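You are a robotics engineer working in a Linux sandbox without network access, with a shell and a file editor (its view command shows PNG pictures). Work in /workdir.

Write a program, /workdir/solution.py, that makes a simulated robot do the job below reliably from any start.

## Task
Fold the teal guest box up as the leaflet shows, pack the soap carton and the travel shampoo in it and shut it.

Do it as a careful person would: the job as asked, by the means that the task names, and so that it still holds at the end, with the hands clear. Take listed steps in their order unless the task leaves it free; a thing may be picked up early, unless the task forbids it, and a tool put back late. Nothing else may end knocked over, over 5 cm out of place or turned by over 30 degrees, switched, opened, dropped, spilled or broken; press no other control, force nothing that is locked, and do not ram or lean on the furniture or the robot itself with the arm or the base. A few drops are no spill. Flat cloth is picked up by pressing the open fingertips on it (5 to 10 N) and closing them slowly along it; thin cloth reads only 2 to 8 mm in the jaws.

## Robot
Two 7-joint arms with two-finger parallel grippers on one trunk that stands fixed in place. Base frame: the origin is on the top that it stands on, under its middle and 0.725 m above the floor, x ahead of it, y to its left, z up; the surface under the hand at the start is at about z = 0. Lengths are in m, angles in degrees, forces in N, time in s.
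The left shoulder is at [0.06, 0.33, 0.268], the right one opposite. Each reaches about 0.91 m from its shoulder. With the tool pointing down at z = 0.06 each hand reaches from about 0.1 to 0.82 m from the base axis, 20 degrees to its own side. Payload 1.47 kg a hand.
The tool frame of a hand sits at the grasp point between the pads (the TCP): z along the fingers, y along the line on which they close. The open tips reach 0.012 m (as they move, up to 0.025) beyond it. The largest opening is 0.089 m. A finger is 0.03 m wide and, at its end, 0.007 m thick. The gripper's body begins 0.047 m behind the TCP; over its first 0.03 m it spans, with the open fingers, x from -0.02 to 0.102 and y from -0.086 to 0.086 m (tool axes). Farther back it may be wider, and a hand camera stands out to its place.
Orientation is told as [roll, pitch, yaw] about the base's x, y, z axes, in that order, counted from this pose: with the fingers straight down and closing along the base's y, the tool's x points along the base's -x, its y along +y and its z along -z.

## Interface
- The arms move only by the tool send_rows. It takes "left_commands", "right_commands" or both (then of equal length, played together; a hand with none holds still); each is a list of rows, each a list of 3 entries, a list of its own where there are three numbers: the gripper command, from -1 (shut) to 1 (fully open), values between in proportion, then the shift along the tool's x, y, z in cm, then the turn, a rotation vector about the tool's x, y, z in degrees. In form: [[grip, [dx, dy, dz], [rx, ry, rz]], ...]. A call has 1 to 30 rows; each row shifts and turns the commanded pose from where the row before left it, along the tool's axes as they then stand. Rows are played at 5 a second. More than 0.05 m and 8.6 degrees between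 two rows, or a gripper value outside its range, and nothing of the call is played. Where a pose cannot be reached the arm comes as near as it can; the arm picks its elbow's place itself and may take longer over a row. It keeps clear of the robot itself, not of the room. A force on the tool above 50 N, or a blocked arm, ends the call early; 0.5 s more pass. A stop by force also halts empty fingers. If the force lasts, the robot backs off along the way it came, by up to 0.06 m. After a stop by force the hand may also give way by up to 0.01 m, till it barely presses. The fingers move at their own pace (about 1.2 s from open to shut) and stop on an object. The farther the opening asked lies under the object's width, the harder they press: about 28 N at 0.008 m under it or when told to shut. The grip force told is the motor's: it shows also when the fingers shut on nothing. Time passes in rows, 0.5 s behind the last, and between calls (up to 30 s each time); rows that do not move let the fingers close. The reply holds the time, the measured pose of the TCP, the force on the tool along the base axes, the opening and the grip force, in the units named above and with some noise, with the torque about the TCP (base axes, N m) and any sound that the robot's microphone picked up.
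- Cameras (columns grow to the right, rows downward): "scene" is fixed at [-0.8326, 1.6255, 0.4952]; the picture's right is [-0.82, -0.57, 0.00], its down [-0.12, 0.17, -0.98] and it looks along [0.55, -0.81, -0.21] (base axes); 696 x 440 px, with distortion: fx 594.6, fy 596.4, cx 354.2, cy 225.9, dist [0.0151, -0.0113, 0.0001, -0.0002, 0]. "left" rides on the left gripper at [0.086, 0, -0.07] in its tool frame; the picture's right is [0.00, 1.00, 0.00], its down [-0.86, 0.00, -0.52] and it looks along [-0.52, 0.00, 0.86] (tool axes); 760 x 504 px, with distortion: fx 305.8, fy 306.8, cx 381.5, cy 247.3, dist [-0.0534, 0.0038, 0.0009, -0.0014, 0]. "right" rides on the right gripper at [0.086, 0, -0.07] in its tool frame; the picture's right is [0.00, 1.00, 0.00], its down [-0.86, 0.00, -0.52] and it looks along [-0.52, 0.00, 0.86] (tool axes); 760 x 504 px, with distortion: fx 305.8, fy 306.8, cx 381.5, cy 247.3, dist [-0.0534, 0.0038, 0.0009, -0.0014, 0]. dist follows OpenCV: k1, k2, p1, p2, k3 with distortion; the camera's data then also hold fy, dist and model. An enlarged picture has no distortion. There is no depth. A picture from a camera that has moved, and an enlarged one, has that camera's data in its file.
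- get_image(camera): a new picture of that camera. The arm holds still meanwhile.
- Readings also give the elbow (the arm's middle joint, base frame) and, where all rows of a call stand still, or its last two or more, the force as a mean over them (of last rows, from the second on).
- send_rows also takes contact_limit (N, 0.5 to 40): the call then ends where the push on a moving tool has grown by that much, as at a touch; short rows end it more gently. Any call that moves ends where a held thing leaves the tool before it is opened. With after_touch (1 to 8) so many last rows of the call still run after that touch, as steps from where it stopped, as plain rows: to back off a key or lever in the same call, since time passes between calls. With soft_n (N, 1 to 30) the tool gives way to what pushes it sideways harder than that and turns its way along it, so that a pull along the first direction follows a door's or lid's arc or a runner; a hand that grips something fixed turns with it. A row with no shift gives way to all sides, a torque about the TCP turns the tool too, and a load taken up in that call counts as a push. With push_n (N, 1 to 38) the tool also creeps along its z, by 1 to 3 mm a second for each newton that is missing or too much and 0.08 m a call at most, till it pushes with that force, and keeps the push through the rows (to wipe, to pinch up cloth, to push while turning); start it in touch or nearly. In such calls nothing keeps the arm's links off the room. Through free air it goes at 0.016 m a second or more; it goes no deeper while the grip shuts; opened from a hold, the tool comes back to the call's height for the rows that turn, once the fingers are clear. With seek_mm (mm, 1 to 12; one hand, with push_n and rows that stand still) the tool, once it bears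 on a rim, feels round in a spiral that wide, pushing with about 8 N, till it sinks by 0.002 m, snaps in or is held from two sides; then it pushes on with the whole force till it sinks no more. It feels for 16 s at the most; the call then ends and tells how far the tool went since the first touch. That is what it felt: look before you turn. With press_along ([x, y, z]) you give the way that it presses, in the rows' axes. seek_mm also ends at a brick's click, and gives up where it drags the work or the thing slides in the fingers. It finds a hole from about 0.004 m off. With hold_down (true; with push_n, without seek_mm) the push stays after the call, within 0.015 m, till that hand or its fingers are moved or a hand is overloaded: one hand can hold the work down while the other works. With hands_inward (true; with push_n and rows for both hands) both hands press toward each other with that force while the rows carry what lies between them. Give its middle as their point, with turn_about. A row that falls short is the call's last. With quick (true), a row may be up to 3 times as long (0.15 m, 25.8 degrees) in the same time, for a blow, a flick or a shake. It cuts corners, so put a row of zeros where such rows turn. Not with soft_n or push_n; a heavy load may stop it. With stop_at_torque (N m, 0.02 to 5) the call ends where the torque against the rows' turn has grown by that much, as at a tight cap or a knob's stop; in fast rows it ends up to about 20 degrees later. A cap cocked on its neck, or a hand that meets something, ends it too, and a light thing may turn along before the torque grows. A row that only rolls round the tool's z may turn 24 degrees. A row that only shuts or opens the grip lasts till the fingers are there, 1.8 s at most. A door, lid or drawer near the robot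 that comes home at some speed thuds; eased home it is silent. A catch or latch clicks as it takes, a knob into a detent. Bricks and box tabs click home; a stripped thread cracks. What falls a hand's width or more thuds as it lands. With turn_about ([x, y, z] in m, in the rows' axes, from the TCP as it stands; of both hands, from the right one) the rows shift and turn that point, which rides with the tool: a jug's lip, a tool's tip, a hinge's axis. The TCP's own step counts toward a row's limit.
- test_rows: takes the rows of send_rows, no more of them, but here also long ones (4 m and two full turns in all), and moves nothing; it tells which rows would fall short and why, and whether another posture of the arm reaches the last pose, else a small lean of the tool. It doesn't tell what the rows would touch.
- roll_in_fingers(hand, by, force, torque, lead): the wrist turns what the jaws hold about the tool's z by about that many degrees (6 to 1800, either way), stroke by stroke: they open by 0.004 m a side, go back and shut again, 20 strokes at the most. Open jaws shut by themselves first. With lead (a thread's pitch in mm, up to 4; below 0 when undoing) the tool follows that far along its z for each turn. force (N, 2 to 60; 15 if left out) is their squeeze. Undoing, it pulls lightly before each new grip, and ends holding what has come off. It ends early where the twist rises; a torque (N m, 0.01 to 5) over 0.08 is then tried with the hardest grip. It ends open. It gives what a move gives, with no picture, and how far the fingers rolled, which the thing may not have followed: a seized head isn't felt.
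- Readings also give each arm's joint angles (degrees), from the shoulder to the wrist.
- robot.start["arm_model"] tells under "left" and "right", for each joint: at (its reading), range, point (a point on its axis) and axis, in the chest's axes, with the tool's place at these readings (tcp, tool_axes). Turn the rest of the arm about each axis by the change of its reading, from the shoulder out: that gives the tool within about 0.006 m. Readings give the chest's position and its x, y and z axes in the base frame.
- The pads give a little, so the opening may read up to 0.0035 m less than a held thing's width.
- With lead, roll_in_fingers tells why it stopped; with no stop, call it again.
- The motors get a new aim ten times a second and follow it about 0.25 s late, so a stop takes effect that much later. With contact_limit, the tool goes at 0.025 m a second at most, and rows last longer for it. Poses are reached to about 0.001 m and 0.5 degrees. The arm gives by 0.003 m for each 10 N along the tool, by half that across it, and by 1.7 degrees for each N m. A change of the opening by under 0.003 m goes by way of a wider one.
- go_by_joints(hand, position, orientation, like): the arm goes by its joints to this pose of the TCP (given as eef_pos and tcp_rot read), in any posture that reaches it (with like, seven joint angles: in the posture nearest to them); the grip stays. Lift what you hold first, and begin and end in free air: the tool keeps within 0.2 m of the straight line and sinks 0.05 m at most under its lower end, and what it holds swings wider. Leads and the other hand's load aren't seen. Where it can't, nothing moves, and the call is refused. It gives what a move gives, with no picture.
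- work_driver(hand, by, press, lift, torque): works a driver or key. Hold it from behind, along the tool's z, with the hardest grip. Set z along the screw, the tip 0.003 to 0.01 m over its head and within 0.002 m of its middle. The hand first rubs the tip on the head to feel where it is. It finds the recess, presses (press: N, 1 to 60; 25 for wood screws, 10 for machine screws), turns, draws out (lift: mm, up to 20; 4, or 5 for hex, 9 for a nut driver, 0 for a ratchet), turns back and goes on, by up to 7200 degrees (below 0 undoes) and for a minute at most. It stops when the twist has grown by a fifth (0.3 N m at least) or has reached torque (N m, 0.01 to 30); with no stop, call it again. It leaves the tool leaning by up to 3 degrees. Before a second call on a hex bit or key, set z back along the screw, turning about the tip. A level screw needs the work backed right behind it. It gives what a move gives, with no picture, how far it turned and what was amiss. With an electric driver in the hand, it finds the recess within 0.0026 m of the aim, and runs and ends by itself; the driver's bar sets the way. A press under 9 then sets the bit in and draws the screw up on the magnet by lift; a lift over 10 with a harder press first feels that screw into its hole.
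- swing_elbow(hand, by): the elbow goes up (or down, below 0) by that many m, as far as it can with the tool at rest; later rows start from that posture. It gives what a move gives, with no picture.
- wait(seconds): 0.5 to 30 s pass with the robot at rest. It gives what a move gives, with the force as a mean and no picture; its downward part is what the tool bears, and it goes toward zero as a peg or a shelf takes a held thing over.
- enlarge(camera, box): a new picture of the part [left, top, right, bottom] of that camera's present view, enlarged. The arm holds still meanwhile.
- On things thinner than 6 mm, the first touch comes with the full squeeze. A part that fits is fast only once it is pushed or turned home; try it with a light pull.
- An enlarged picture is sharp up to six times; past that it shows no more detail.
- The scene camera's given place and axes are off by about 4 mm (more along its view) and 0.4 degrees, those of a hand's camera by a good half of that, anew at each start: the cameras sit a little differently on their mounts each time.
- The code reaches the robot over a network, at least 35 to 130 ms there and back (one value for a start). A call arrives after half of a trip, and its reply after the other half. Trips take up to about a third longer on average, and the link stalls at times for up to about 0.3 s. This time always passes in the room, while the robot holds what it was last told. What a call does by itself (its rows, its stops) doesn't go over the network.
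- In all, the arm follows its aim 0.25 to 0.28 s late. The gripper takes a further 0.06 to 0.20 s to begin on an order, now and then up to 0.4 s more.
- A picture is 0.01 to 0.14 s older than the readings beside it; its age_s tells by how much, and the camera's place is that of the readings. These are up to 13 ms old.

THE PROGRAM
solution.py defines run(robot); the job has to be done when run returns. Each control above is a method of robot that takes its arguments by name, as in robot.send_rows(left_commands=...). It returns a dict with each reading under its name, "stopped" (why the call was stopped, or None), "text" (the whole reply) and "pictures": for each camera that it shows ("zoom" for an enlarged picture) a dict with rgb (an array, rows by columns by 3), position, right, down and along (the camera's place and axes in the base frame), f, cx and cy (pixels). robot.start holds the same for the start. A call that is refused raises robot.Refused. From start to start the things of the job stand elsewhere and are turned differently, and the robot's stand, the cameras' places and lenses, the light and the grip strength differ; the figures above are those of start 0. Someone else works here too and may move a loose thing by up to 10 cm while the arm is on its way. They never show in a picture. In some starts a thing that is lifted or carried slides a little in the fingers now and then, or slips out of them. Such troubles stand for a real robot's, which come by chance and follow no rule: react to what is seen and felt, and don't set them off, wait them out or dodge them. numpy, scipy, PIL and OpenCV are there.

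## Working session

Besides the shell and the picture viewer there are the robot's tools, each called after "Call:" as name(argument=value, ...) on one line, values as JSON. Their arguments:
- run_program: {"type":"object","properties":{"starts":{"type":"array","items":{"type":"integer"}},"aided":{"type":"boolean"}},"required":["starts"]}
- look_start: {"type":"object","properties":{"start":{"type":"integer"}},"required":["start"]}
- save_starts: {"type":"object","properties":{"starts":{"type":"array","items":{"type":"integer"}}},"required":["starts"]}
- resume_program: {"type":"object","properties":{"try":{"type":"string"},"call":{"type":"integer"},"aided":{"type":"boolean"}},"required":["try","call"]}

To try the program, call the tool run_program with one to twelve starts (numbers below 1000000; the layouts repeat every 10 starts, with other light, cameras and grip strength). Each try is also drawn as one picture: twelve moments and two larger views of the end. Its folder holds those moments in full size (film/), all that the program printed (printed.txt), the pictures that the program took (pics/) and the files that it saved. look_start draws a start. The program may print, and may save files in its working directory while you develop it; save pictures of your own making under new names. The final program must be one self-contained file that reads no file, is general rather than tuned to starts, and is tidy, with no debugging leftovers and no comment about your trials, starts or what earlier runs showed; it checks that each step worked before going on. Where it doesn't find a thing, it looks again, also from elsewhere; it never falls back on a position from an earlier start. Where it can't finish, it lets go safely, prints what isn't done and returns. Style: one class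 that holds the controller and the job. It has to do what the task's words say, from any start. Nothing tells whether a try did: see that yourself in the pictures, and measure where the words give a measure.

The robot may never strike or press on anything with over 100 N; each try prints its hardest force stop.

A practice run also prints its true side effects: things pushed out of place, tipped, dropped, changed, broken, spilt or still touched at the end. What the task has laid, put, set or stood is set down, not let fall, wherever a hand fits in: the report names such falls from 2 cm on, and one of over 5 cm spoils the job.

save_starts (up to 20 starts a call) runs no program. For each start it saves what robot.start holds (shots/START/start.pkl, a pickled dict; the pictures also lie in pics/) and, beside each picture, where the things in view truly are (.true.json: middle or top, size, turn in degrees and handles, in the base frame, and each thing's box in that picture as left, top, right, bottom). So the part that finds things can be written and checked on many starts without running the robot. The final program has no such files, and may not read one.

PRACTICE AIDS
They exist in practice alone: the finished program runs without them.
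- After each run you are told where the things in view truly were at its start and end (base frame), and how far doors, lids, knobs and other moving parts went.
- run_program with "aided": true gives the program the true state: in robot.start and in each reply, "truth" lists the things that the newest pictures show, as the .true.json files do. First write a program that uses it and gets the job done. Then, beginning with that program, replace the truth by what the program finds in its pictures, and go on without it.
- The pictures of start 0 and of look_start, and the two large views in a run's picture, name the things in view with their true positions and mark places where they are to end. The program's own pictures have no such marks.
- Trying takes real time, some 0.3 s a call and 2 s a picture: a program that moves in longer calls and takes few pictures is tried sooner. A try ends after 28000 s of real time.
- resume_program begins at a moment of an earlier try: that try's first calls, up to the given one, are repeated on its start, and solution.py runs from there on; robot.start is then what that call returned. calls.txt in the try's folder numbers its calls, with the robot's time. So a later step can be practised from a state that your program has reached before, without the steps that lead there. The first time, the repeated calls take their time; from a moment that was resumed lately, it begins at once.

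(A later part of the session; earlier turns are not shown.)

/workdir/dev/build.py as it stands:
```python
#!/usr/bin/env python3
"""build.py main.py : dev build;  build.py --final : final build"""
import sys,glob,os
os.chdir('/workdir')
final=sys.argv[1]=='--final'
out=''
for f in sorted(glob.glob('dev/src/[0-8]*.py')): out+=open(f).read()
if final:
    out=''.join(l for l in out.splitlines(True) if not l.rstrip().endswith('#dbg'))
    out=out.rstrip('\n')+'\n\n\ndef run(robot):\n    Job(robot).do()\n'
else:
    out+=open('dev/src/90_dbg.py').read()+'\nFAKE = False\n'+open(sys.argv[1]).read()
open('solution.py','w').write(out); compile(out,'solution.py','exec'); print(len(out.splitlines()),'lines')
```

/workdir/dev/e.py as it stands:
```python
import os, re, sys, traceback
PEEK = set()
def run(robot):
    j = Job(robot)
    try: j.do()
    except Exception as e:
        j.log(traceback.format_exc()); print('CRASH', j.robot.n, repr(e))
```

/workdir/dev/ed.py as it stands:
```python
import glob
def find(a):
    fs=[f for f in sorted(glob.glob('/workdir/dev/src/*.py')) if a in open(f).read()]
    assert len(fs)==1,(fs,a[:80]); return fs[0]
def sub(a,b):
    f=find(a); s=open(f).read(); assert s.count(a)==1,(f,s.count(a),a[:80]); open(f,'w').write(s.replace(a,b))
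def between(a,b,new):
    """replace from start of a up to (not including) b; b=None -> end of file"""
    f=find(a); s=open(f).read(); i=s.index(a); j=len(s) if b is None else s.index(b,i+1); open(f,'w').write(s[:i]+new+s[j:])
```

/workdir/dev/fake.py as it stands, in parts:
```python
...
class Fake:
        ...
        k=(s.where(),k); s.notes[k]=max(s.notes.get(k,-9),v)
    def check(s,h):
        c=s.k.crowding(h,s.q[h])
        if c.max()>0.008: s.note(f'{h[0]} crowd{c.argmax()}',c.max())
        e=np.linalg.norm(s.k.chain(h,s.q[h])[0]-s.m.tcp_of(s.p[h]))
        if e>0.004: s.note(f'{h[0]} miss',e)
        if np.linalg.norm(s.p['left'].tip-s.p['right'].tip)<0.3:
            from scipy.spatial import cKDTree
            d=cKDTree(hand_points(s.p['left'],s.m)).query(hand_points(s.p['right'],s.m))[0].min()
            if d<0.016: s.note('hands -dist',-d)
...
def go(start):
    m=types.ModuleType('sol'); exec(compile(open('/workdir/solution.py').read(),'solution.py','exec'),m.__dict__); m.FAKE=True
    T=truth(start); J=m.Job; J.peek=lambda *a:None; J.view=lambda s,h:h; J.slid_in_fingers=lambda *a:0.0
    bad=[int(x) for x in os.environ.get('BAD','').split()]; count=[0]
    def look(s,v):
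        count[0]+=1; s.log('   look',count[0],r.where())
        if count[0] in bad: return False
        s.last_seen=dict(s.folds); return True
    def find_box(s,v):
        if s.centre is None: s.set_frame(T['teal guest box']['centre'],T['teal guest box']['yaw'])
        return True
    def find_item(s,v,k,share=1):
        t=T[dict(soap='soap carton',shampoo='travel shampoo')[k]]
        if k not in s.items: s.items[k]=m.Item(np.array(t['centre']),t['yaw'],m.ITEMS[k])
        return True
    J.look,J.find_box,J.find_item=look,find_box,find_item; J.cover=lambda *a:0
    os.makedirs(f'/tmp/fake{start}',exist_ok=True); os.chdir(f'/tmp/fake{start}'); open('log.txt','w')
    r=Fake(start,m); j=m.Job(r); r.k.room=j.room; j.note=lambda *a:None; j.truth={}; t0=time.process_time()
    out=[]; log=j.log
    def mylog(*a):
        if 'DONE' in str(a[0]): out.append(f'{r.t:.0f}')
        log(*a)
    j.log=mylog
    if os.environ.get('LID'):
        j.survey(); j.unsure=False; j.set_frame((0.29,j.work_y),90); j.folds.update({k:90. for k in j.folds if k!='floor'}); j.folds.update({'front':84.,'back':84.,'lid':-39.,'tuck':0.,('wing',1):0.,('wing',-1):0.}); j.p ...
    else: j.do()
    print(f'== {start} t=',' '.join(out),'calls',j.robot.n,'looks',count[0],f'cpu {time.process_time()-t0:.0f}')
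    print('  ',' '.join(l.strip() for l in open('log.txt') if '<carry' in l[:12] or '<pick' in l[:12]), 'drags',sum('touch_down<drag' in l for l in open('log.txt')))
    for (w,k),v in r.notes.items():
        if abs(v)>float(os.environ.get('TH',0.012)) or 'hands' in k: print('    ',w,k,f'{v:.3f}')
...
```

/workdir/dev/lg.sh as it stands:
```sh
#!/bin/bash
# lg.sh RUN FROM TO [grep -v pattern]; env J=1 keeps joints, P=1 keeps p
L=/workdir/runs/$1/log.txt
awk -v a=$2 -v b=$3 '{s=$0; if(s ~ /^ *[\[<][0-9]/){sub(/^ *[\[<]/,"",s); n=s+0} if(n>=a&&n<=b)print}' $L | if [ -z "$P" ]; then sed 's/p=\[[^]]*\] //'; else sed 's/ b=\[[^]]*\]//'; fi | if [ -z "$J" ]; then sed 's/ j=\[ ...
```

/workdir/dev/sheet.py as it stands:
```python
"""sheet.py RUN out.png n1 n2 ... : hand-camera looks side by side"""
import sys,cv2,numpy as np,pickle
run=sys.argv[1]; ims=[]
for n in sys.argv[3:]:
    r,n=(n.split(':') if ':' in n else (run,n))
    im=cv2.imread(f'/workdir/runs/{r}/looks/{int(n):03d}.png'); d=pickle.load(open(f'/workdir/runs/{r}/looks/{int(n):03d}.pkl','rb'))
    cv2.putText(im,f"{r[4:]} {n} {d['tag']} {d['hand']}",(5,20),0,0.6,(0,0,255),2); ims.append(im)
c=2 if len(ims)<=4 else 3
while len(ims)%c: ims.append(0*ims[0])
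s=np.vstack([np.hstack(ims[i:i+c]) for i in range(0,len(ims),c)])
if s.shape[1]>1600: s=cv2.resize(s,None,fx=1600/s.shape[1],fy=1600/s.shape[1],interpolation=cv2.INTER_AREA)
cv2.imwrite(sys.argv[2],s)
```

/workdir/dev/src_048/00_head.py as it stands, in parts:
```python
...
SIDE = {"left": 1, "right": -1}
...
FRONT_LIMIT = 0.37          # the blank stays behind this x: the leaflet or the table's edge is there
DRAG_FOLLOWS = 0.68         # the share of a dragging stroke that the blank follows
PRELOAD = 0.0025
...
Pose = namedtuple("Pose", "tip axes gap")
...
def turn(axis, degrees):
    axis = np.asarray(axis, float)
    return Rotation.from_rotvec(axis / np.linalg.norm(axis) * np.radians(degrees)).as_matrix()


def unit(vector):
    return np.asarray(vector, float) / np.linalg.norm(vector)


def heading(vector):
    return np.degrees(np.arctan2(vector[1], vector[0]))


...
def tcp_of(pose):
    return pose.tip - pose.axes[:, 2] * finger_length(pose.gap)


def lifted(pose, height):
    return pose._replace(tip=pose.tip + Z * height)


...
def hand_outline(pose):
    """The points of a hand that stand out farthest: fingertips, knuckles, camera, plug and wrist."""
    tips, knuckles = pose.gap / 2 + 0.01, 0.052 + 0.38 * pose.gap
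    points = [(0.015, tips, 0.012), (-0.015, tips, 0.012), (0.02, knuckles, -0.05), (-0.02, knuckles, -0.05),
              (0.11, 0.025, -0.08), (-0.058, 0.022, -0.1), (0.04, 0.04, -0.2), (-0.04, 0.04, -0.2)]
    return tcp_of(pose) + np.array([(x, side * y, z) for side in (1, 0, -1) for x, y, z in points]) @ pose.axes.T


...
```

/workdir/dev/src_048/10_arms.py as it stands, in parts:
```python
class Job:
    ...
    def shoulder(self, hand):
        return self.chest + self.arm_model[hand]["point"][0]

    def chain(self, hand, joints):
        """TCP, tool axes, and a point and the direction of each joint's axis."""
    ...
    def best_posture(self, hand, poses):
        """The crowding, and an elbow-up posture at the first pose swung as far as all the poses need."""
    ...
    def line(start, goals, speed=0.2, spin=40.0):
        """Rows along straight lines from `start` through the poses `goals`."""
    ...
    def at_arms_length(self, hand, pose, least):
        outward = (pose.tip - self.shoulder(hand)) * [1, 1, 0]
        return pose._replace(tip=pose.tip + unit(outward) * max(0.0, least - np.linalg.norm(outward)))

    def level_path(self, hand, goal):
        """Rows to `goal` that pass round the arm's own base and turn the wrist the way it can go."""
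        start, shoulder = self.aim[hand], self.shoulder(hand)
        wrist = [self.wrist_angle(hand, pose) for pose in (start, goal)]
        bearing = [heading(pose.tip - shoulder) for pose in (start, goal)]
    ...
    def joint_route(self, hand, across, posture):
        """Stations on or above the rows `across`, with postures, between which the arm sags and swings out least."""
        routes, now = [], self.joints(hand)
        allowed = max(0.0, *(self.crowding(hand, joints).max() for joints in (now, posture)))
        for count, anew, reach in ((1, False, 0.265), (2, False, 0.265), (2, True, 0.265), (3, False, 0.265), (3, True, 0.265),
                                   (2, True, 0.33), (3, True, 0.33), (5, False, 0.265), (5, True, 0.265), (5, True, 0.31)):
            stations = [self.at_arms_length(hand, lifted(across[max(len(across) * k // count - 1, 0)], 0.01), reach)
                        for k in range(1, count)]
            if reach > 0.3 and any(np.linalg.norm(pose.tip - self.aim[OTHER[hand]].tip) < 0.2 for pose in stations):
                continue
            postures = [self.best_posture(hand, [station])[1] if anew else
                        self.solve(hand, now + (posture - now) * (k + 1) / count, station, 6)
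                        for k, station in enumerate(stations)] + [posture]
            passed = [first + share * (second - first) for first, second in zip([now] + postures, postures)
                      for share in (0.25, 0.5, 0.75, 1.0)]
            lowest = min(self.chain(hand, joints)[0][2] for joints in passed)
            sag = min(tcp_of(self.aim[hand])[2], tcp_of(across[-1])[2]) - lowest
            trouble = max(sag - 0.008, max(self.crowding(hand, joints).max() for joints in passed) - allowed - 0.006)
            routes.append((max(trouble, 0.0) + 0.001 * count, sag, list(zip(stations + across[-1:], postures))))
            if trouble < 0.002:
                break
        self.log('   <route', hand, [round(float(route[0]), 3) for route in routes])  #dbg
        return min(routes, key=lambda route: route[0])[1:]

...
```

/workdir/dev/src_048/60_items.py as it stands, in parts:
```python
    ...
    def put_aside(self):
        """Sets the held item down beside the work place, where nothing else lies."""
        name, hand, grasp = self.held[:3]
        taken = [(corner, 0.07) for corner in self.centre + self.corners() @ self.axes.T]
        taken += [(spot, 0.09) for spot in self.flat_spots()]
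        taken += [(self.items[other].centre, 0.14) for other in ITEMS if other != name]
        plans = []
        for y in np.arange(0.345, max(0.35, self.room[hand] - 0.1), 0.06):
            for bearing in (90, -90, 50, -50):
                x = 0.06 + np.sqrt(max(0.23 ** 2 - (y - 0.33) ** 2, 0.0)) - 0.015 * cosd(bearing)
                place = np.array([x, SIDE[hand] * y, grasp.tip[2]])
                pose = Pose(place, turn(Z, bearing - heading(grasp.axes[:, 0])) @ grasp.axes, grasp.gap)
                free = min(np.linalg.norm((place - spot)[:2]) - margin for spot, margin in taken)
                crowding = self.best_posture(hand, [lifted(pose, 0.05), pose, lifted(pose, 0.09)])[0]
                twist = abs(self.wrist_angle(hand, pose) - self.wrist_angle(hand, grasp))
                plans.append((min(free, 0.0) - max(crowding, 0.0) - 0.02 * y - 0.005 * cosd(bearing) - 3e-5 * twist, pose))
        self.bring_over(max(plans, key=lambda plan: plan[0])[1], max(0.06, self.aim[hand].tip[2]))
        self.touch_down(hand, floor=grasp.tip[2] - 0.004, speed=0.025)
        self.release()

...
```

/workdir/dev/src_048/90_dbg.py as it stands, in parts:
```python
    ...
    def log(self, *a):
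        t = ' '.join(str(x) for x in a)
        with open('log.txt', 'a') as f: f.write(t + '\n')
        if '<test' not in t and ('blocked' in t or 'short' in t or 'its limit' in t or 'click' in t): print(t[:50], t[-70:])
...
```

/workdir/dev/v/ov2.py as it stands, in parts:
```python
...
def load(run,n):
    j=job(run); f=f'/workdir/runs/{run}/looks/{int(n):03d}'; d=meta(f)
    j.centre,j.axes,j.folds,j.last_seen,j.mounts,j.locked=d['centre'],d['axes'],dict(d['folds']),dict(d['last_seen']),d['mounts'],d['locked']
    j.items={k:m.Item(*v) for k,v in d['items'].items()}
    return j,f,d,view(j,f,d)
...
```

View /tmp/a.png

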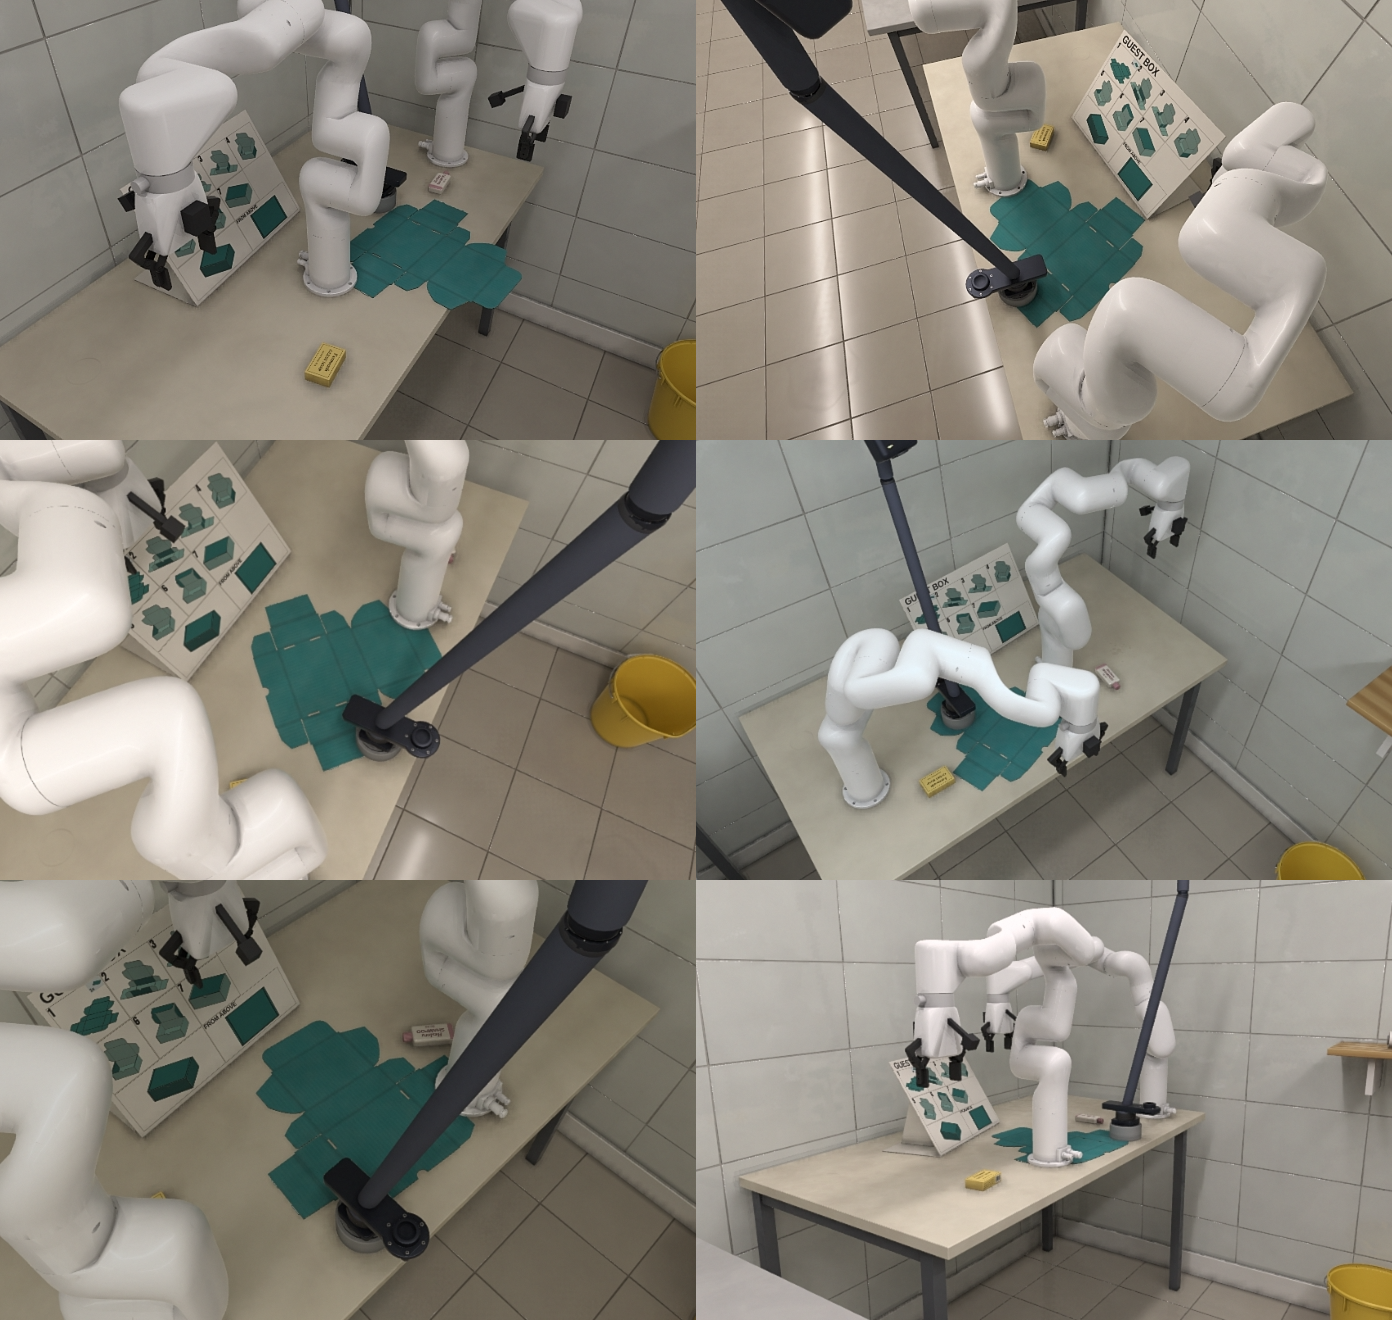

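```bash
cd /workdir; python3 dev/sheet.py 048_start505 /tmp/a.png 6 7 30 34; python3 - <<'EOF'
import pickle,numpy as np
np.set_printoptions(precision=3,suppress=True)
for n in (6,7,30,34):
    d=pickle.load(open(f'/workdir/runs/048_start505/looks/{n:03d}.pkl','rb')); c=d['cam']; print(n,d['hand'],{k:np.round(c[k],3).tolist() for k in ('position','right','down','along')})
EOF
```

```text
6 left {'position': [0.384, 0.159, 0.322], 'right': [-0.001, -1.0, 0.001], 'down': [-0.858, 0.001, 0.514], 'along': [-0.514, -0.0, -0.858]}
7 right {'position': [0.383, -0.16, 0.322], 'right': [0.001, -1.0, 0.0], 'down': [-0.858, -0.001, 0.514], 'along': [-0.514, -0.001, -0.858]}
30 left {'position': [0.289, 0.465, 0.139], 'right': [1.0, 0.001, 0.002], 'down': [-0.001, -0.482, 0.876], 'along': [0.002, -0.876, -0.482]}
34 left {'position': [0.289, 0.236, 0.181], 'right': [-1.0, 0.003, 0.003], 'down': [0.004, 0.857, 0.515], 'along': [-0.001, 0.515, -0.857]}
```

View /tmp/a.png

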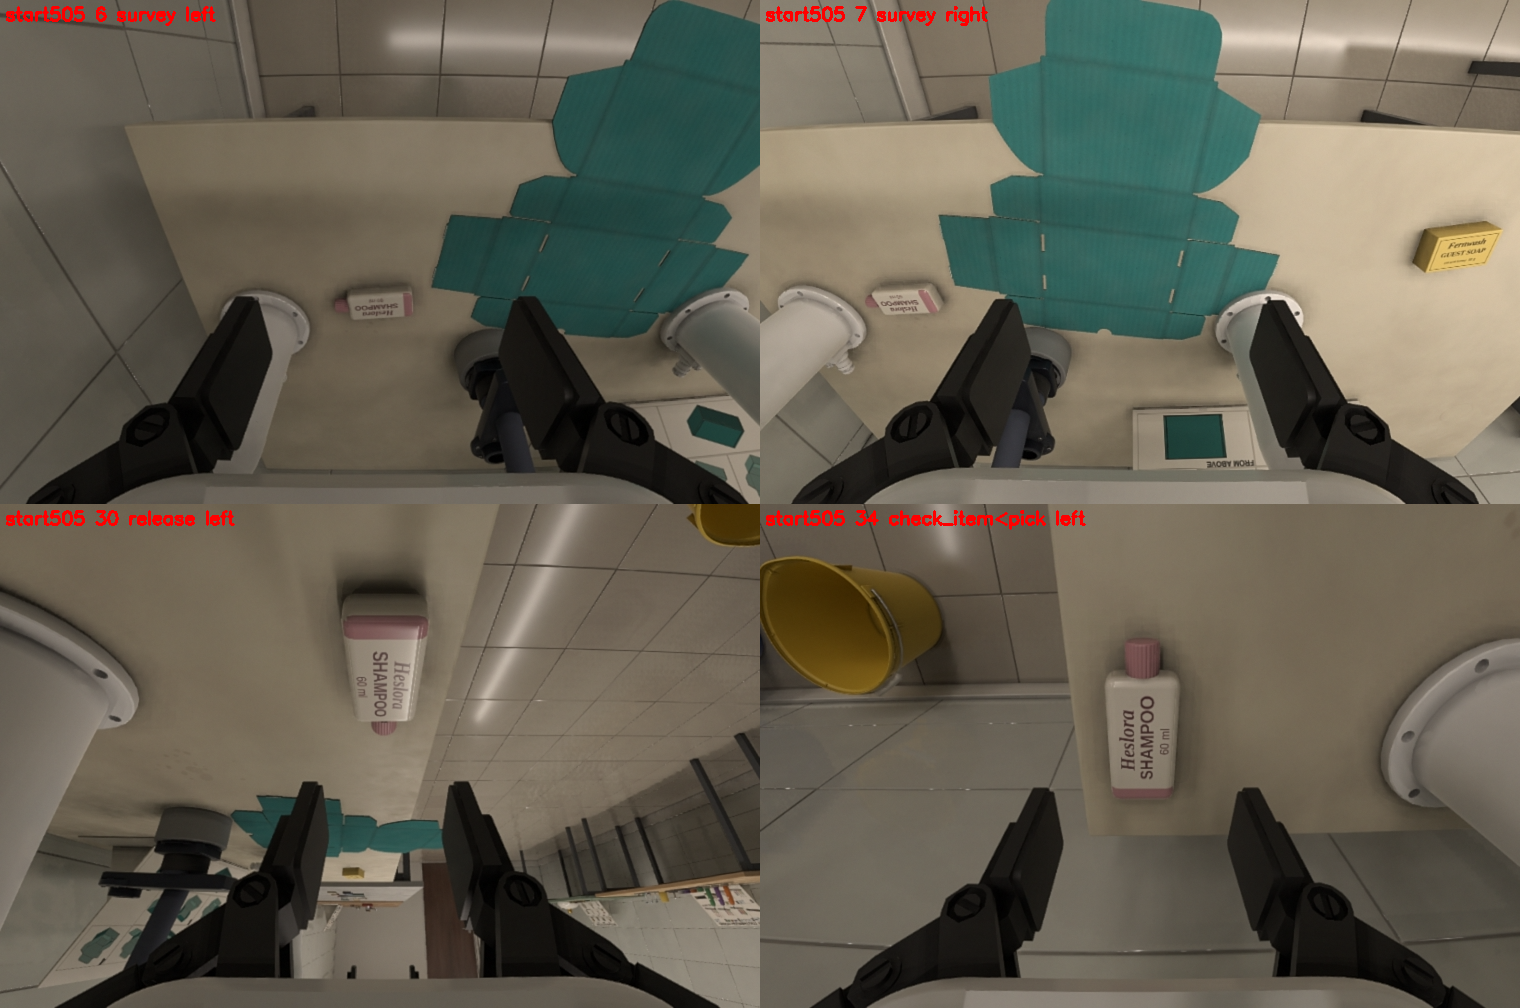

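```bash
cd /workdir; python3 - <<'EOF'
import re
s=open('dev/fake.py').read()
if 'over x' not in s:
    s=s.replace("    def check(s,h):\n","""    def check(s,h):
        g=getattr(s,'job',None) and s.job.held
        if g and g.hand==h:
            it=s.job.items[g.name]; c=s.p[h].tip+s.p[h].axes@g.grasp.axes.T@(it.centre-g.grasp.tip)
            s.far[-1][1]=max(s.far[-1][1],c[0]); s.far[-1][2]=max(s.far[-1][2],c[2]); s.far[-1][3]=max(s.far[-1][3],(s.m.SIDE[h]*s.m.hand_outline(s.p[h])[:,1]).max()-s.job.room[h]); s.far[-1][0]=g.name+' '+h[0]+str(g.lean)
        elif getattr(s,'job',None) and not g and s.far[-1][0]: s.far.append(['',0,0,-1])
""")
    s=s.replace("r.k.room=j.room;","r.k.room=j.room; r.job=j; r.far=[['',0,0,-1]];")
    s=s.replace("    for (w,k),v in r.notes.items():","    print('   over x/z/wall:',' | '.join(f'{a} {b:.3f} {c:.3f} {d:.3f}' for a,b,c,d in r.far if a))\n    for (w,k),v in r.notes.items():")
    open('dev/fake.py','w').write(s)
EOF
(TH=0.03 python3 dev/fake.py 0 1 2 3 4 > /tmp/o1 2>&1 &  TH=0.03 python3 dev/fake.py 5 6 7 8 9 > /tmp/o2 2>&1; wait); cat /tmp/o1 /tmp/o2 | grep "==\|over x"; sed -n 110,128p dev/src/10_arms.py
```

```text
== 0 t= 20 44 170 242 410 537 594 683 711 calls 348 looks 43 cpu 11
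   over x/z/wall: shampoo r0 0.290 0.061 -0.022 | soap l0 0.310 0.091 -0.039 | shampoo r0 0.340 0.101 -0.022
== 1 t= 16 40 95 163 351 479 530 613 641 calls 317 looks 39 cpu 10
   over x/z/wall: soap l0 0.286 0.062 -0.095 | soap l0 0.289 0.086 -0.095 | shampoo l0 0.314 0.090 0.050
== 2 t= 16 40 85 163 347 475 550 632 660 calls 331 looks 38 cpu 11
   over x/z/wall: soap r-15 0.290 0.065 0.053 | soap r0 0.304 0.103 -0.022 | shampoo l30 0.290 0.060 -0.215 | shampoo l0 0.290 0.085 -0.328
== 3 t= 21 44 163 236 407 536 585 667 695 calls 346 looks 41 cpu 11
   over x/z/wall: soap r0 0.290 0.062 -0.215 | soap r0 0.289 0.086 -0.267 | shampoo r0 0.371 0.129 -0.153
== 4 t= 20 41 80 156 339 473 541 630 658 calls 336 looks 38 cpu 11
   over x/z/wall: shampoo r-52 0.290 0.126 -0.058 | soap l-15 0.290 0.065 -0.157 | soap l0 0.290 0.082 -0.323 | shampoo r0 0.342 0.105 0.030
== 5 t= 18 39 152 225 396 523 578 667 695 calls 346 looks 41 cpu 11
   over x/z/wall: shampoo l-30 0.290 0.061 0.068 | soap r0 0.320 0.091 -0.062 | shampoo l0 0.340 0.100 -0.022
== 6 t= 22 42 83 163 350 478 554 636 664 calls 342 looks 38 cpu 11
   over x/z/wall: soap l30 0.290 0.062 0.067 | soap l0 0.304 0.107 0.030 | shampoo r-15 0.290 0.064 -0.071 | shampoo r0 0.318 0.108 -0.327
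== 7 t= 19 40 85 153 337 460 530 614 642 calls 316 looks 38 cpu 10
   over x/z/wall: soap r30 0.290 0.063 -0.171 | soap r0 0.290 0.085 -0.120 | shampoo l-15 0.280 0.064 -0.076 | shampoo l0 0.316 0.112 -0.142
== 8 t= 17 39 158 230 402 529 596 678 706 calls 363 looks 42 cpu 12
   over x/z/wall: soap l15 0.290 0.065 0.053 | soap l0 0.305 0.103 0.030 | shampoo r30 0.290 0.061 -0.361 | shampoo r0 0.290 0.085 -0.327
== 9 t= 18 42 128 198 382 510 564 646 673 calls 329 looks 43 cpu 10
   over x/z/wall: soap l0 0.349 0.067 -0.075 | soap l0 0.289 0.086 -0.075 | shampoo l0 0.307 0.090 0.004
        return worst if missed < 0.003 else worst + 1.0

    def wrist_angle(self, hand, pose):
        """The camera's bearing from the arm's own plane; the wrist cannot turn through 180 degrees."""
        upright = Rotation.align_vectors([-Z], [pose.axes[:, 2]])[0].as_matrix() @ pose.axes
        return wrap(heading(upright[:, 0]) - heading(pose.tip - self.shoulder(hand)))

    def best_posture(self, hand, poses):
        """The crowding, and an elbow-up posture at the first pose swung as far as all the poses need."""
        bearing = -SIDE[hand] * heading(poses[0].tip - self.shoulder(hand))
        seed = np.array([bearing, -10.0, 0.0, 140.0, 0.0, 50.0, SIDE[hand] * self.wrist_angle(hand, poses[0])])
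        upright, found = self.solve(hand, seed, poses[0], 10, 0.0), []
        for offsets in ((0.0, 0.03, 0.06, 0.09, 0.12, 0.15, 0.18), (-0.04, -0.08, -0.12)):
            joints = upright
            for aside in offsets:
                joints = self.solve(hand, joints, poses[0], 6, aside)
                if abs(joints[2]) > 90:
                    joints = joints * [1, -1, 1, 1, 1, 1, 1] + [180, 0, 180, 0, 0, 0, 0]
                joints[::2] = wrap(joints[::2])
```

```bash
cd /workdir; python3 - <<'EOF'
# top-down mosaics of the table from the survey looks, to read the table's edges per layout
import pickle,numpy as np,cv2,glob
tiles=[]
for s in (500,501,502,503,504,505,506,507,508,509):
    fs=sorted(glob.glob(f'/workdir/runs/048_start{s}/looks/*.pkl'))[:2]
    xs=np.arange(0.6,-0.15,-0.004); ys=np.arange(0.8,-0.8,-0.004); G=np.stack(np.meshgrid(xs,ys,indexing='ij'),-1); P=np.concatenate([G,np.zeros(G.shape[:2]+(1,))],-1)
    out=np.zeros(G.shape[:2]+(3,),np.uint8)
    for f in fs:
        d=pickle.load(open(f,'rb')); c=d['cam']; im=cv2.imread(f[:-3]+'png'); Q=P-np.array(c['position'])
        a=Q@np.array(c['right'])/(Q@np.array(c['along'])); b=Q@np.array(c['down'])/(Q@np.array(c['along'])); r2=a*a+b*b; k=1+c['dist'][0]*r2+c['dist'][1]*r2*r2
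        w=cv2.remap(im,(a*k*c['f']+c['cx']).astype(np.float32),(b*k*c['fy']+c['cy']).astype(np.float32),1)
        m=(P[...,1]>=0) if d['hand']=='left' else (P[...,1]<0); out[m]=w[m]
    for x in (0.3,0.35,0.4): cv2.line(out,(0,int((0.6-x)/0.004)),(400,int((0.6-x)/0.004)),(0,0,255),1)
    for y in (0.4,-0.4): cv2.line(out,(int((0.8-y)/0.004),0),(int((0.8-y)/0.004),200),(255,0,0),1)
    cv2.putText(out,str(s),(5,20),0,0.6,(0,255,255),2); tiles.append(out)
tiles+= [0*tiles[0]]*2
cv2.imwrite('/tmp/a.png',np.vstack([np.hstack(tiles[i:i+3]) for i in (0,3,6,9)]))
EOF
```

```text
(no output)
```

View /tmp/a.png

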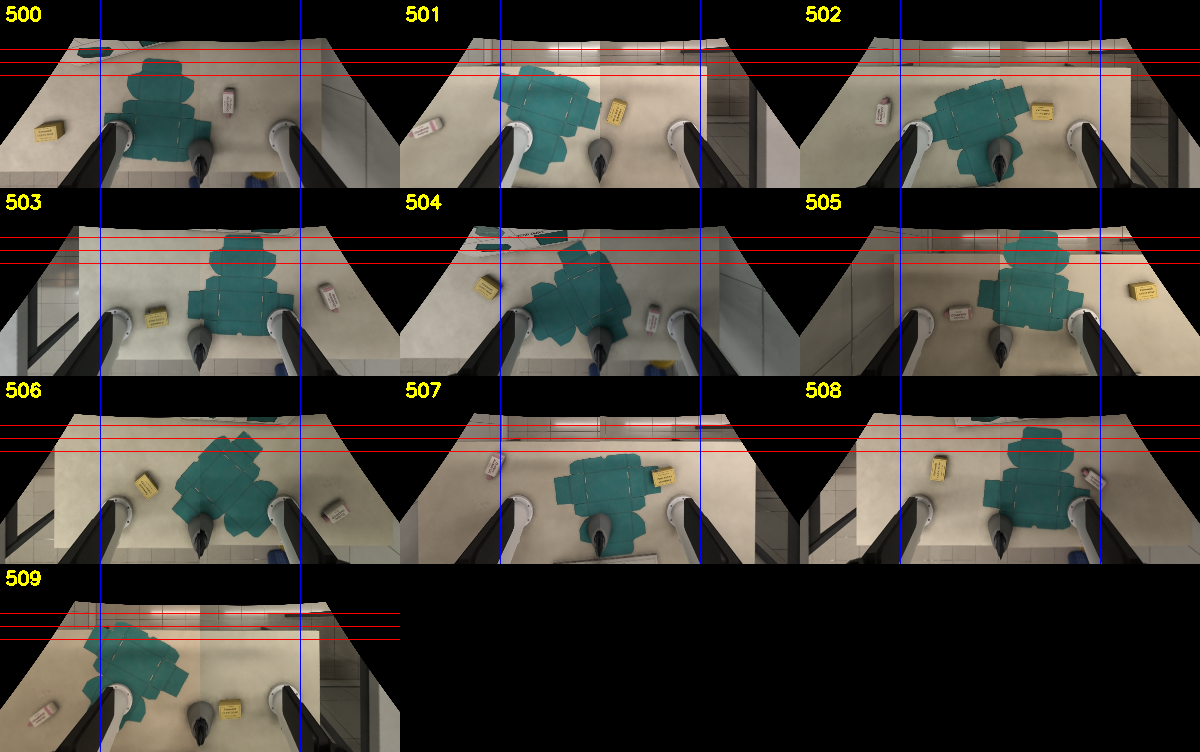

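```bash
cd /workdir; python3 - <<'EOF'
import glob,re,pickle,numpy as np
for r in sorted(glob.glob('runs/04[0-8]_start*')):
    L=open(r+'/log.txt').read().split('\n') if glob.glob(r+'/log.txt') else []
    for i,l in enumerate(L):
        if 'held thing left' in l and re.search('bring_over|pick|put_',l) or ('held thing left' in l and 'by_joints<travel<travel' in l):
            n=int(re.match(r'\[(\d+)',l)[1]); p=re.search(r'p=\[([^\]]*)\]',l)[1]
            prev=[x for x in L[:i] if re.match(r'\[\d+ \d+s\] \S+ '+l.split()[3],x)][-1]
            name=[x for x in L[:i] if '<pick' in x[:10]]; name=name[-1].split()[1] if name else '?'
            land=None
            for f in sorted(glob.glob(r+'/looks/*.pkl')):
                if int(f[-7:-4])>n:
                    d=pickle.load(open(f,'rb')); T=[t for t in d['truth'] or [] if name in t['name']]
                    if T: land=(T[0]['centre'],T[0].get('tilt')); break
            print(r[5:],n,l.split()[2][:28],name,'from',re.search(r'p=\[([^\]]*)\]',prev)[1],'at',p,'landed',land)
EOF
P=1 J=1 W=210 dev/lg.sh 048_start506 284 347 "<item\|<test\|<way" | grep -v "survey\|find_box" | cut -c1-190
```

```text
041_start107 313 rise<travel<bring_over shampoo from 0.25  0.408 0.055 at 0.25  0.408 0.056 landed ([0.249, 0.41, 0.011], 0)
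041_start108 30 by_joints<travel<bring_over soap from 0.29 0.3  0.2  at 0.291 0.344 0.063 landed ([0.304, 0.323, 0.012], 0)
043_start203 55 by_joints<travel<bring_over soap from 0.144 0.148 0.06  at 0.289 0.345 0.061 landed ([0.225, 0.223, 0.012], 0)
043_start208 28 travel<bring_over<put_aside soap from 0.245 0.241 0.061 at 0.26  0.277 0.06  landed ([0.247, 0.247, 0.012], 0)
046_start400 28 travel<bring_over<put_aside shampoo from  0.202 -0.111  0.06  at  0.288 -0.325  0.06  landed ([0.277, -0.255, 0.011], 0)
046_start404 234 set_gap<pick<move_away shampoo from  0.043 -0.196  0.011 at  0.042 -0.194  0.011 landed None
048_start500 346 by_joints<travel<bring_over shampoo from  0.289 -0.347  0.091 at  0.341 -0.206  0.101 landed ([0.3, -0.329, 0.011], 0)
048_start506 297 by_joints<travel<bring_over soap from 0.29  0.113 0.1   at 0.29  0.113 0.1   landed ([0.3, 0.155, 0.012], 0)
048_start506 344 travel<bring_over<put_aside shampoo from  0.07  -0.535  0.06  at  0.108 -0.528  0.059 landed ([0.073, -0.525, 0.011], 0)
048_start514 29 by_joints<travel<travel shampoo from  0.142 -0.217  0.114 at  0.206 -0.33   0.11  landed ([0.188, -0.278, 0.011], 0)
284 by_joints<travel<pick l p=[0.289 0.325 0.1] e=[0.3 0.2 0.4]/0 F=[0.0,-0.4,0.4] w=78.3 j=[-35 -54 42 170 38 61 -117] 
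285 travel<pick<pack_one l p=[0.288 0.326 0.092] e=[-0.2 0.4 0.6]/0 F=[-0.8,0.5,0.1] w=78.3 j=[-35 -52 43 171 38 59 -117] 
 <286> check_item<pick: box=[0.293,-0.024,0.001] yaw=92.0 tilt=0 BW=89 FW=84 LBE=90 LFE=90 LIW=92 LOW=90 LWT=88 L=-41 RIW=92 RWT=88
287 pick<pack_one l p=[0.288 0.326 0.057] e=[0.1 -0.3 0.9]/0 F=[0.9,-0.6,0.5] w=78.3 j=[-30 -41 41 174 37 46 -114] 
288 pick<pack_one l p=[0.289 0.327 0.011] e=[0.3 -0.1 0.]/0 F=[0.2,0.5,1.1] w=78.3 j=[-26 -22 38 176 33 26 -110] 
289 set_gap<pick<pack_one l p=[0.288 0.327 0.01] e=[-0.6 -0.1 -0.8]/0 F=[-0.5,0.3,-1.5] w=51.8 j=[-25 -25 38 176 33 28 -109] 
290 pick<pack_one l p=[0.288 0.327 0.061] e=[-0.8 0. -0.2]/0 F=[0.9,-0.6,-0.4] w=51.8 j=[-24 -42 32 174 29 47 -108] 
291 by_joints<true_up<rise r p=[0.294 -0.113 0.103] e=[0.3 -0.3 -0.3]/0 F=[-0.7,-0.6,0.0] w=59.5 j=[16 -23 28 156 15 46 120] 
292 travel<park<make_room r p=[0.29 -0.249 0.121] e=[0.1 0.9 0.9]/1 F=[-0.1,-0.6,0.5] w=59.5 j=[8 -43 11 167 10 56 101] 
293 rise<travel<bring_over l p=[0.288 0.329 0.09] e=[-0.1 1.8 0.3]/0 F=[-0.1,-0.8,-0.1] w=51.8 j=[-24 -47 29 172 26 55 -108] 
294 by_joints<true_up<rise l p=[0.288 0.327 0.089] e=[-0.3 0.4 -0.6]/0 F=[0.1,-0.7,-1.1] w=51.8 j=[-24 -47 29 172 26 55 -108] 
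 <route left [0.02,0.034,0.017,0.029,0.003]
295 by_joints<travel<bring_over l p=[0.298 0.215 0.1] e=[-0.3 -0.2 -0.2]/0 F=[0.3,-0.2,-1.4] w=51.8 j=[-4 -38 33 164 25 52 -53] 
296 by_joints<travel<bring_over l p=[0.29 0.113 0.1] e=[-0.1 -0.2 0.2]/0 F=[0.5,-0.1,-0.3] w=42.0 j=[6 -26 39 156 22 48 -2] 
297 by_joints<travel<bring_over l p=[0.29 0.113 0.1] e=[-0.6 107. 9.7]/31 F=[-0.3,-0.2,-0.4] w=42.0 j=[6 -26 39 156 22 47 -2] ft hand): the held thing left the tool
 <297> MISHAP the left arm did not get where it was sent
298 rise<hands_off l p=[0.289 0.114 0.22] e=[-0.8 0.9 0.9]/0 F=[0.3,0.5,-1.3] w=42.0 CROWD0=0.007 j=[7 -37 30 143 18 71 -3] 
299 rise<hands_off r p=[0.292 -0.249 0.219] e=[1.5 -0.3 0.5]/0 F=[0.5,-0.6,0.4] w=59.5 j=[7 -48 10 153 8 75 101] 
 <route left [0.001]
 <route left [0.001]
 <pick soap left 1 0
312 travel<pick<pack_one l p=[0.29 0.141 0.218] e=[-0. 0.5 -0.2]/0 F=[-0.3,0.1,0.1] w=77.5 j=[-3 -43 35 146 24 74 107] 
 <route left [0.001]
313 by_joints<travel<pick l p=[0.298 0.155 0.1] e=[-0.2 0. -0.5]/0 F=[-0.3,0.3,-0.8] w=77.5 j=[3 -29 35 160 22 47 -22] 
314 travel<pick<pack_one l p=[0.298 0.155 0.09] e=[-0.5 -0.3 -1.1]/0 F=[0.5,-0.1,-0.5] w=77.5 j=[3 -27 36 160 23 44 -22] 
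 <315> check_item<pick: box=[0.293,-0.024,0.001] yaw=92.0 tilt=0 FW=84 LOW=90 LWT=88 L=-41 RBE=90 RFE=90 RIW=92 ROW=90 RWT=88
316 pick<pack_one l p=[0.299 0.154 0.055] e=[-0.7 0.5 -0.7]/0 F=[-0.7,-0.4,0.1] w=77.5 j=[1 -20 39 162 21 35 -20] 
317 pick<pack_one l p=[0.299 0.154 0.011] e=[-0.6 -0.2 0.1]/0 F=[0.2,0.1,0.0] w=77.5 j=[-4 -7 44 164 13 22 -14] 
318 set_gap<pick<pack_one l p=[0.3 0.154 0.01] e=[0.1 0.1 -1.]/0 F=[-0.1,0.5,-0.1] w=52.0 j=[-3 -9 43 164 16 24 -16] 
319 pick<pack_one l p=[0.301 0.154 0.061] e=[1.3 0. 0.1]/0 F=[0.4,-0.4,-1.0] w=52.0 j=[2 -22 37 161 21 38 -21] 
320 by_joints<true_up<rise r p=[0.29 -0.14 0.218] e=[-0.2 -0.4 -0.3]/0 F=[-1.1,0.2,-0.4] w=88.8 j=[14 -37 22 147 14 69 116] 
321 travel<park<make_room r p=[0.289 -0.248 0.12] e=[-0.6 2.2 -0.3]/0 F=[0.5,0.0,0.3] w=88.8 j=[8 -42 12 168 10 54 102] 
322 rise<travel<bring_over l p=[0.3 0.154 0.09] e=[0.2 -0.2 -0.3]/0 F=[-0.1,0.1,-0.6] w=52.0 j=[2 -28 36 160 23 46 -22] 
323 travel<bring_over<put_in_box l p=[0.291 0.005 0.091] e=[-0.4 -0.4 1.4]/0 F=[-0.7,0.1,-1.4] w=52.0 j=[-15 -10 70 141 13 43 47] 
 <324> put_in_box: box=[0.293,-0.024,0.001] yaw=92.0 tilt=0 BW=89 FW=84 LIW=92 LOW=90 LWT=88 L=-41 RBE=90 RFE=90 RIW=92 ROW=90 RWT=88
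 (324) ok 41/47(47) err 0.2 -0.5 -0.1 {'soap'}
 <slid soap [-0.0023 -0.0001 0.4382] 28372
325 put_in_box<pack_one l p=[0.293 0.005 0.083] e=[-0.3 0. 0.5]/0 F=[0.5,-1.0,-1.1] w=52.0 j=[-18 -6 72 141 9 41 49] 
326 touch_down<put_in_box<pack_one l p=[0.294 0.005 0.011] e=[0.6 -0.3 1.7]/0 F=[-0.9,0.7,-0.1] w=52.0 j=[-5 17 56 142 -28 31 77] row 15 (left hand): touch
327 set_gap<release<put_in_box l p=[0.293 0.005 0.011] e=[-0.8 -0.1 0.4]/0 F=[-0.6,-0.4,0.2] w=58.2 j=[-4 17 56 142 -29 31 77] 
328 rise<release<put_in_box l p=[0.293 0.006 0.099] e=[0.1 0.5 -1.4]/0 F=[0.3,0.1,-1.0] w=58.2 j=[-17 -12 71 140 16 44 44] 
 <329> release: box=[0.294,-0.024,0.001] yaw=92.0 tilt=0 BW=89 FW=84 LIW=92 LOW=90 LWT=88 L=-41 RBE=90 RFE=90 RIW=92 ROW=90 RWT=88
 (329) ok 40/46(46) err -0.3 0.3 -0.1 {'soap'}
 <pick shampoo right -1 -15
336 by_joints<true_up<rise r p=[0.29 -0.25 0.12] e=[0.4 0.1 -0.4]/0 F=[0.2,-0.1,0.2] w=88.8 j=[8 -41 12 168 10 53 102] 
337 travel<pick<pack_one r p=[0.079 -0.545 0.083] e=[0.3 -0.3 -0.8]/0 F=[0.6,-0.1,-0.4] w=67.7 j=[-30 -41 -51 162 -37 69 4] 
 <338> check_item<pick: box=[0.294,-0.024,0.001] yaw=92.0 tilt=0 BW=89 FW=84 LFE=90 LIW=92 LOW=90 LWT=88 L=-41 RFE=90 RIW=92 ROW=90 RWT=88
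339 pick<pack_one r p=[0.07 -0.536 0.05] e=[-0. 0.6 -0.2]/0 F=[0.4,-0.2,0.2] w=67.7 j=[-31 -38 -56 165 -41 62 6] 
340 pick<pack_one r p=[0.063 -0.526 0.007] e=[-0.4 0.3 0.4]/0 F=[-0.7,0.5,1.1] w=67.7 j=[-28 -28 -64 168 -45 49 6] 
341 set_gap<pick<pack_one r p=[0.064 -0.527 0.006] e=[0.3 -0. -0.8]/0 F=[0.8,-0.8,-0.4] w=41.8 j=[-28 -29 -63 168 -45 50 6] 
342 pick<pack_one r p=[0.07 -0.535 0.056] e=[0.4 0.1 0.]/0 F=[-0.2,-0.5,-0.6] w=41.8 j=[-31 -40 -54 164 -40 65 6] 
343 rise<travel<bring_over r p=[0.07 -0.535 0.06] e=[0. -0.2 0.4]/0 F=[-0.8,-1.1,0.4] w=41.7 j=[-32 -41 -53 164 -40 66 6] 
344 travel<bring_over<put_aside r p=[0.108 -0.528 0.059] e=[-181.9 -183. -1.2]/30 F=[-0.3,0.3,-0.4] w=31.9 j=[-27 -37 -50 164 -34 63 14] row 3 (right hand): the held thing left the tool
345 travel<bring_over<put_aside r p=[0.289 -0.344 0.061] e=[-0.9 1.5 1.1]/0 F=[0.6,0.2,-0.1] w=31.9 j=[2 -34 -22 172 3 44 71] 
 <345> MISHAP the shampoo has slipped from the fingers
346 rise<hands_off l p=[0.293 0.006 0.217] e=[-0.7 0.8 -1.7]/0 F=[0.6,-0.6,-0.3] w=58.2 j=[-7 -25 54 129 22 68 38] 
347 by_joints<true_up<rise l p=[0.294 0.006 0.218] e=[0.2 0.4 -0.5]/0 F=[0.2,-0.6,-0.2] w=58.2 j=[-7 -25 54 128 22 68 38] 
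```

```bash
cd /workdir/dev; python3 - <<'EOF'
from ed import *
sub('''DRAG_FOLLOWS = 0.68 ''','''CARRY_LIMIT = 0.3           # what a hand carries stays behind this x, so that it is over the table
DRAG_FOLLOWS = 0.68 ''')
sub('''        outward = (pose.tip - self.shoulder(hand)) * [1, 1, 0]
        return pose._replace(tip=pose.tip + unit(outward) * max(0.0, least - np.linalg.norm(outward)))
''','''        outward = (pose.tip - self.shoulder(hand)) * [1, 1, 0]
        tip = pose.tip + unit(outward) * max(0.0, least - np.linalg.norm(outward))
        return pose._replace(tip=tip - X * max(0.0, tip[0] - max(self.front_limit(hand), pose.tip[0])))

    def front_limit(self, hand):
        return CARRY_LIMIT if self.held and self.held.hand == hand else np.inf
''')
sub('''            lowest = min(self.chain(hand, joints)[0][2] for joints in passed)
            sag = min(tcp_of(self.aim[hand])[2], tcp_of(across[-1])[2]) - lowest
            trouble = max(sag - 0.008, max(self.crowding(hand, joints).max() for joints in passed) - allowed - 0.006)
''','''            track = np.array([self.chain(hand, joints)[0] for joints in [now] + passed])
            sag = track[[0, -1], 2].min() - track[:, 2].min()
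            overhang = track[:, 0].max() - max(self.front_limit(hand) + 0.008, *track[[0, -1], 0])
            crowding = max(self.crowding(hand, joints).max() for joints in passed) - allowed
            trouble = max(sag - 0.008, crowding - 0.006, overhang / 2)
''')
# put the item's middle, not the fingertips, at the free place; keep the hand off the wall
sub('''                place = np.array([x, SIDE[hand] * y, grasp.tip[2]])
                pose = Pose(place, turn(Z, bearing - heading(grasp.axes[:, 0])) @ grasp.axes, grasp.gap)
                free = min(np.linalg.norm((place - spot)[:2]) - margin for spot, margin in taken)
                crowding = self.best_posture(hand, [lifted(pose, 0.05), pose, lifted(pose, 0.09)])[0]
''','''                place, swing = np.array([x, SIDE[hand] * y, centre[2]]), turn(Z, bearing - heading(grasp.axes[:, 0]))
                pose = Pose(place + swing @ (grasp.tip - centre), swing @ grasp.axes, grasp.gap)
                free = min(np.linalg.norm((place - spot)[:2]) - margin for spot, margin in taken)
                crowding = max(self.best_posture(hand, [lifted(pose, 0.05), pose, lifted(pose, 0.09)])[0],
                               (SIDE[hand] * hand_outline(pose)[:, 1].max(where=True, initial=-1) - self.room[hand]) * 0)
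''')
sub('''                crowding = max(self.best_posture(hand, [lifted(pose, 0.05), pose, lifted(pose, 0.09)])[0],
                               (SIDE[hand] * hand_outline(pose)[:, 1].max(where=True, initial=-1) - self.room[hand]) * 0)
''','''                outward = max(SIDE[hand] * hand_outline(pose)[:, 1]) - self.room[hand]
                crowding = max(self.best_posture(hand, [lifted(pose, 0.05), pose, lifted(pose, 0.09)])[0], outward / 4)
''')
sub('''        name, hand, grasp = self.held[:3]
        taken = [(corner''','''        name, hand, grasp = self.held[:3]
        centre = self.items[name].centre
        taken = [(corner''')
EOF
cd /workdir; python3 dev/build.py dev/e.py; (TH=0.012 python3 dev/fake.py 0 1 2 3 4 > /tmp/o1 2>&1 &  TH=0.012 python3 dev/fake.py 5 6 7 8 9 > /tmp/o2 2>&1; wait); cat /tmp/o1 /tmp/o2 | grep "==\|over x\|bring_over\|put_\|pick<\|release\|Error\|Stopped\|Looking"; grep -h -A3 "<route" /tmp/fake5/log.txt | grep -B1 "bring_over" | cut -c1-120
```

```text
2029 lines
== 0 t= 20 44 170 242 410 537 595 684 712 calls 349 looks 43 cpu 12
   over x/z/wall: shampoo r0 0.290 0.061 -0.022 | soap l0 0.300 0.091 -0.039 | shampoo r0 0.305 0.108 -0.022
== 1 t= 16 40 95 163 351 479 529 612 641 calls 317 looks 39 cpu 11
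   over x/z/wall: soap l0 0.286 0.062 -0.095 | soap l0 0.289 0.086 -0.095 | shampoo l0 0.300 0.090 0.050
== 2 t= 16 37 88 166 349 478 551 633 660 calls 335 looks 38 cpu 12
   over x/z/wall: soap r-15 0.280 0.065 -0.036 | soap r0 0.304 0.104 -0.021 | shampoo l30 0.290 0.060 -0.215 | shampoo l0 0.290 0.085 -0.348
     travel<pick<move_away r crowd0 0.013
== 3 t= 21 44 163 236 407 536 586 668 696 calls 347 looks 41 cpu 12
   over x/z/wall: soap r0 0.290 0.062 -0.215 | soap r0 0.289 0.086 -0.267 | shampoo r0 0.307 0.118 -0.153
== 4 t= 20 65 106 181 365 499 575 664 692 calls 352 looks 39 cpu 11
   over x/z/wall: shampoo r-52 0.290 0.094 -0.099 | shampoo r0 0.290 0.061 0.009 | soap l-15 0.290 0.065 -0.157 | soap l0 0.290 0.082 -0.323 | shampoo r0 0.305 0.108 -0.022
== 5 t= 18 38 153 226 397 524 579 667 695 calls 347 looks 41 cpu 12
   over x/z/wall: shampoo l-30 0.280 0.061 -0.069 | soap r0 0.300 0.091 -0.062 | shampoo l0 0.304 0.107 -0.037
== 6 t= 22 42 84 164 351 479 559 641 669 calls 343 looks 38 cpu 11
   over x/z/wall: soap l30 0.280 0.062 -0.055 | soap l0 0.304 0.108 -0.036 | shampoo r-15 0.290 0.064 -0.071 | shampoo r0 0.301 0.097 -0.327
== 7 t= 19 54 99 167 351 475 545 629 657 calls 328 looks 39 cpu 10
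   over x/z/wall: soap r30 0.290 0.063 -0.191 | soap r0 0.290 0.056 -0.120 | soap r0 0.290 0.086 -0.120 | shampoo l-15 0.280 0.064 -0.076 | shampoo l0 0.293 0.100 -0.142
== 8 t= 17 37 157 229 401 527 599 681 709 calls 364 looks 42 cpu 13
   over x/z/wall: soap l15 0.280 0.065 -0.036 | soap l0 0.304 0.104 -0.021 | shampoo r30 0.290 0.061 -0.361 | shampoo r0 0.290 0.085 -0.347
== 9 t= 18 43 130 200 383 512 565 647 675 calls 330 looks 43 cpu 11
   over x/z/wall: soap l0 0.309 0.076 -0.075 | soap l0 0.289 0.086 -0.075 | shampoo l0 0.300 0.090 0.004
   <route left [0.001]
[19 33s] by_joints<travel<bring_over l p=[0.293 0.33  0.06 ] b=[-462.4   84.    60. ] e=[ 0. -0.  0.]/0 F=[0. 0. 0.] w=4
--
   <route left [0.016, 0.022, 0.016, 0.031, 0.01, 0.008, 0.003]
[290 568s] by_joints<travel<bring_over l p=[0.3   0.203 0.1  ] b=[228.  -10.   99.9] e=[0. 0. 0.]/0 F=[0. 0. 0.] w=40.0 
[291 569s] by_joints<travel<bring_over l p=[0.3   0.118 0.1  ] b=[143.2 -10.   99.9] e=[0. 0. 0.]/0 F=[0. 0. 0.] w=40.0 
[292 571s] by_joints<travel<bring_over l p=[0.288 0.009 0.09 ] b=[34.   1.5 89.9] e=[0. 0. 0.]/0 F=[0. 0. 0.] w=40.0 j=[
```

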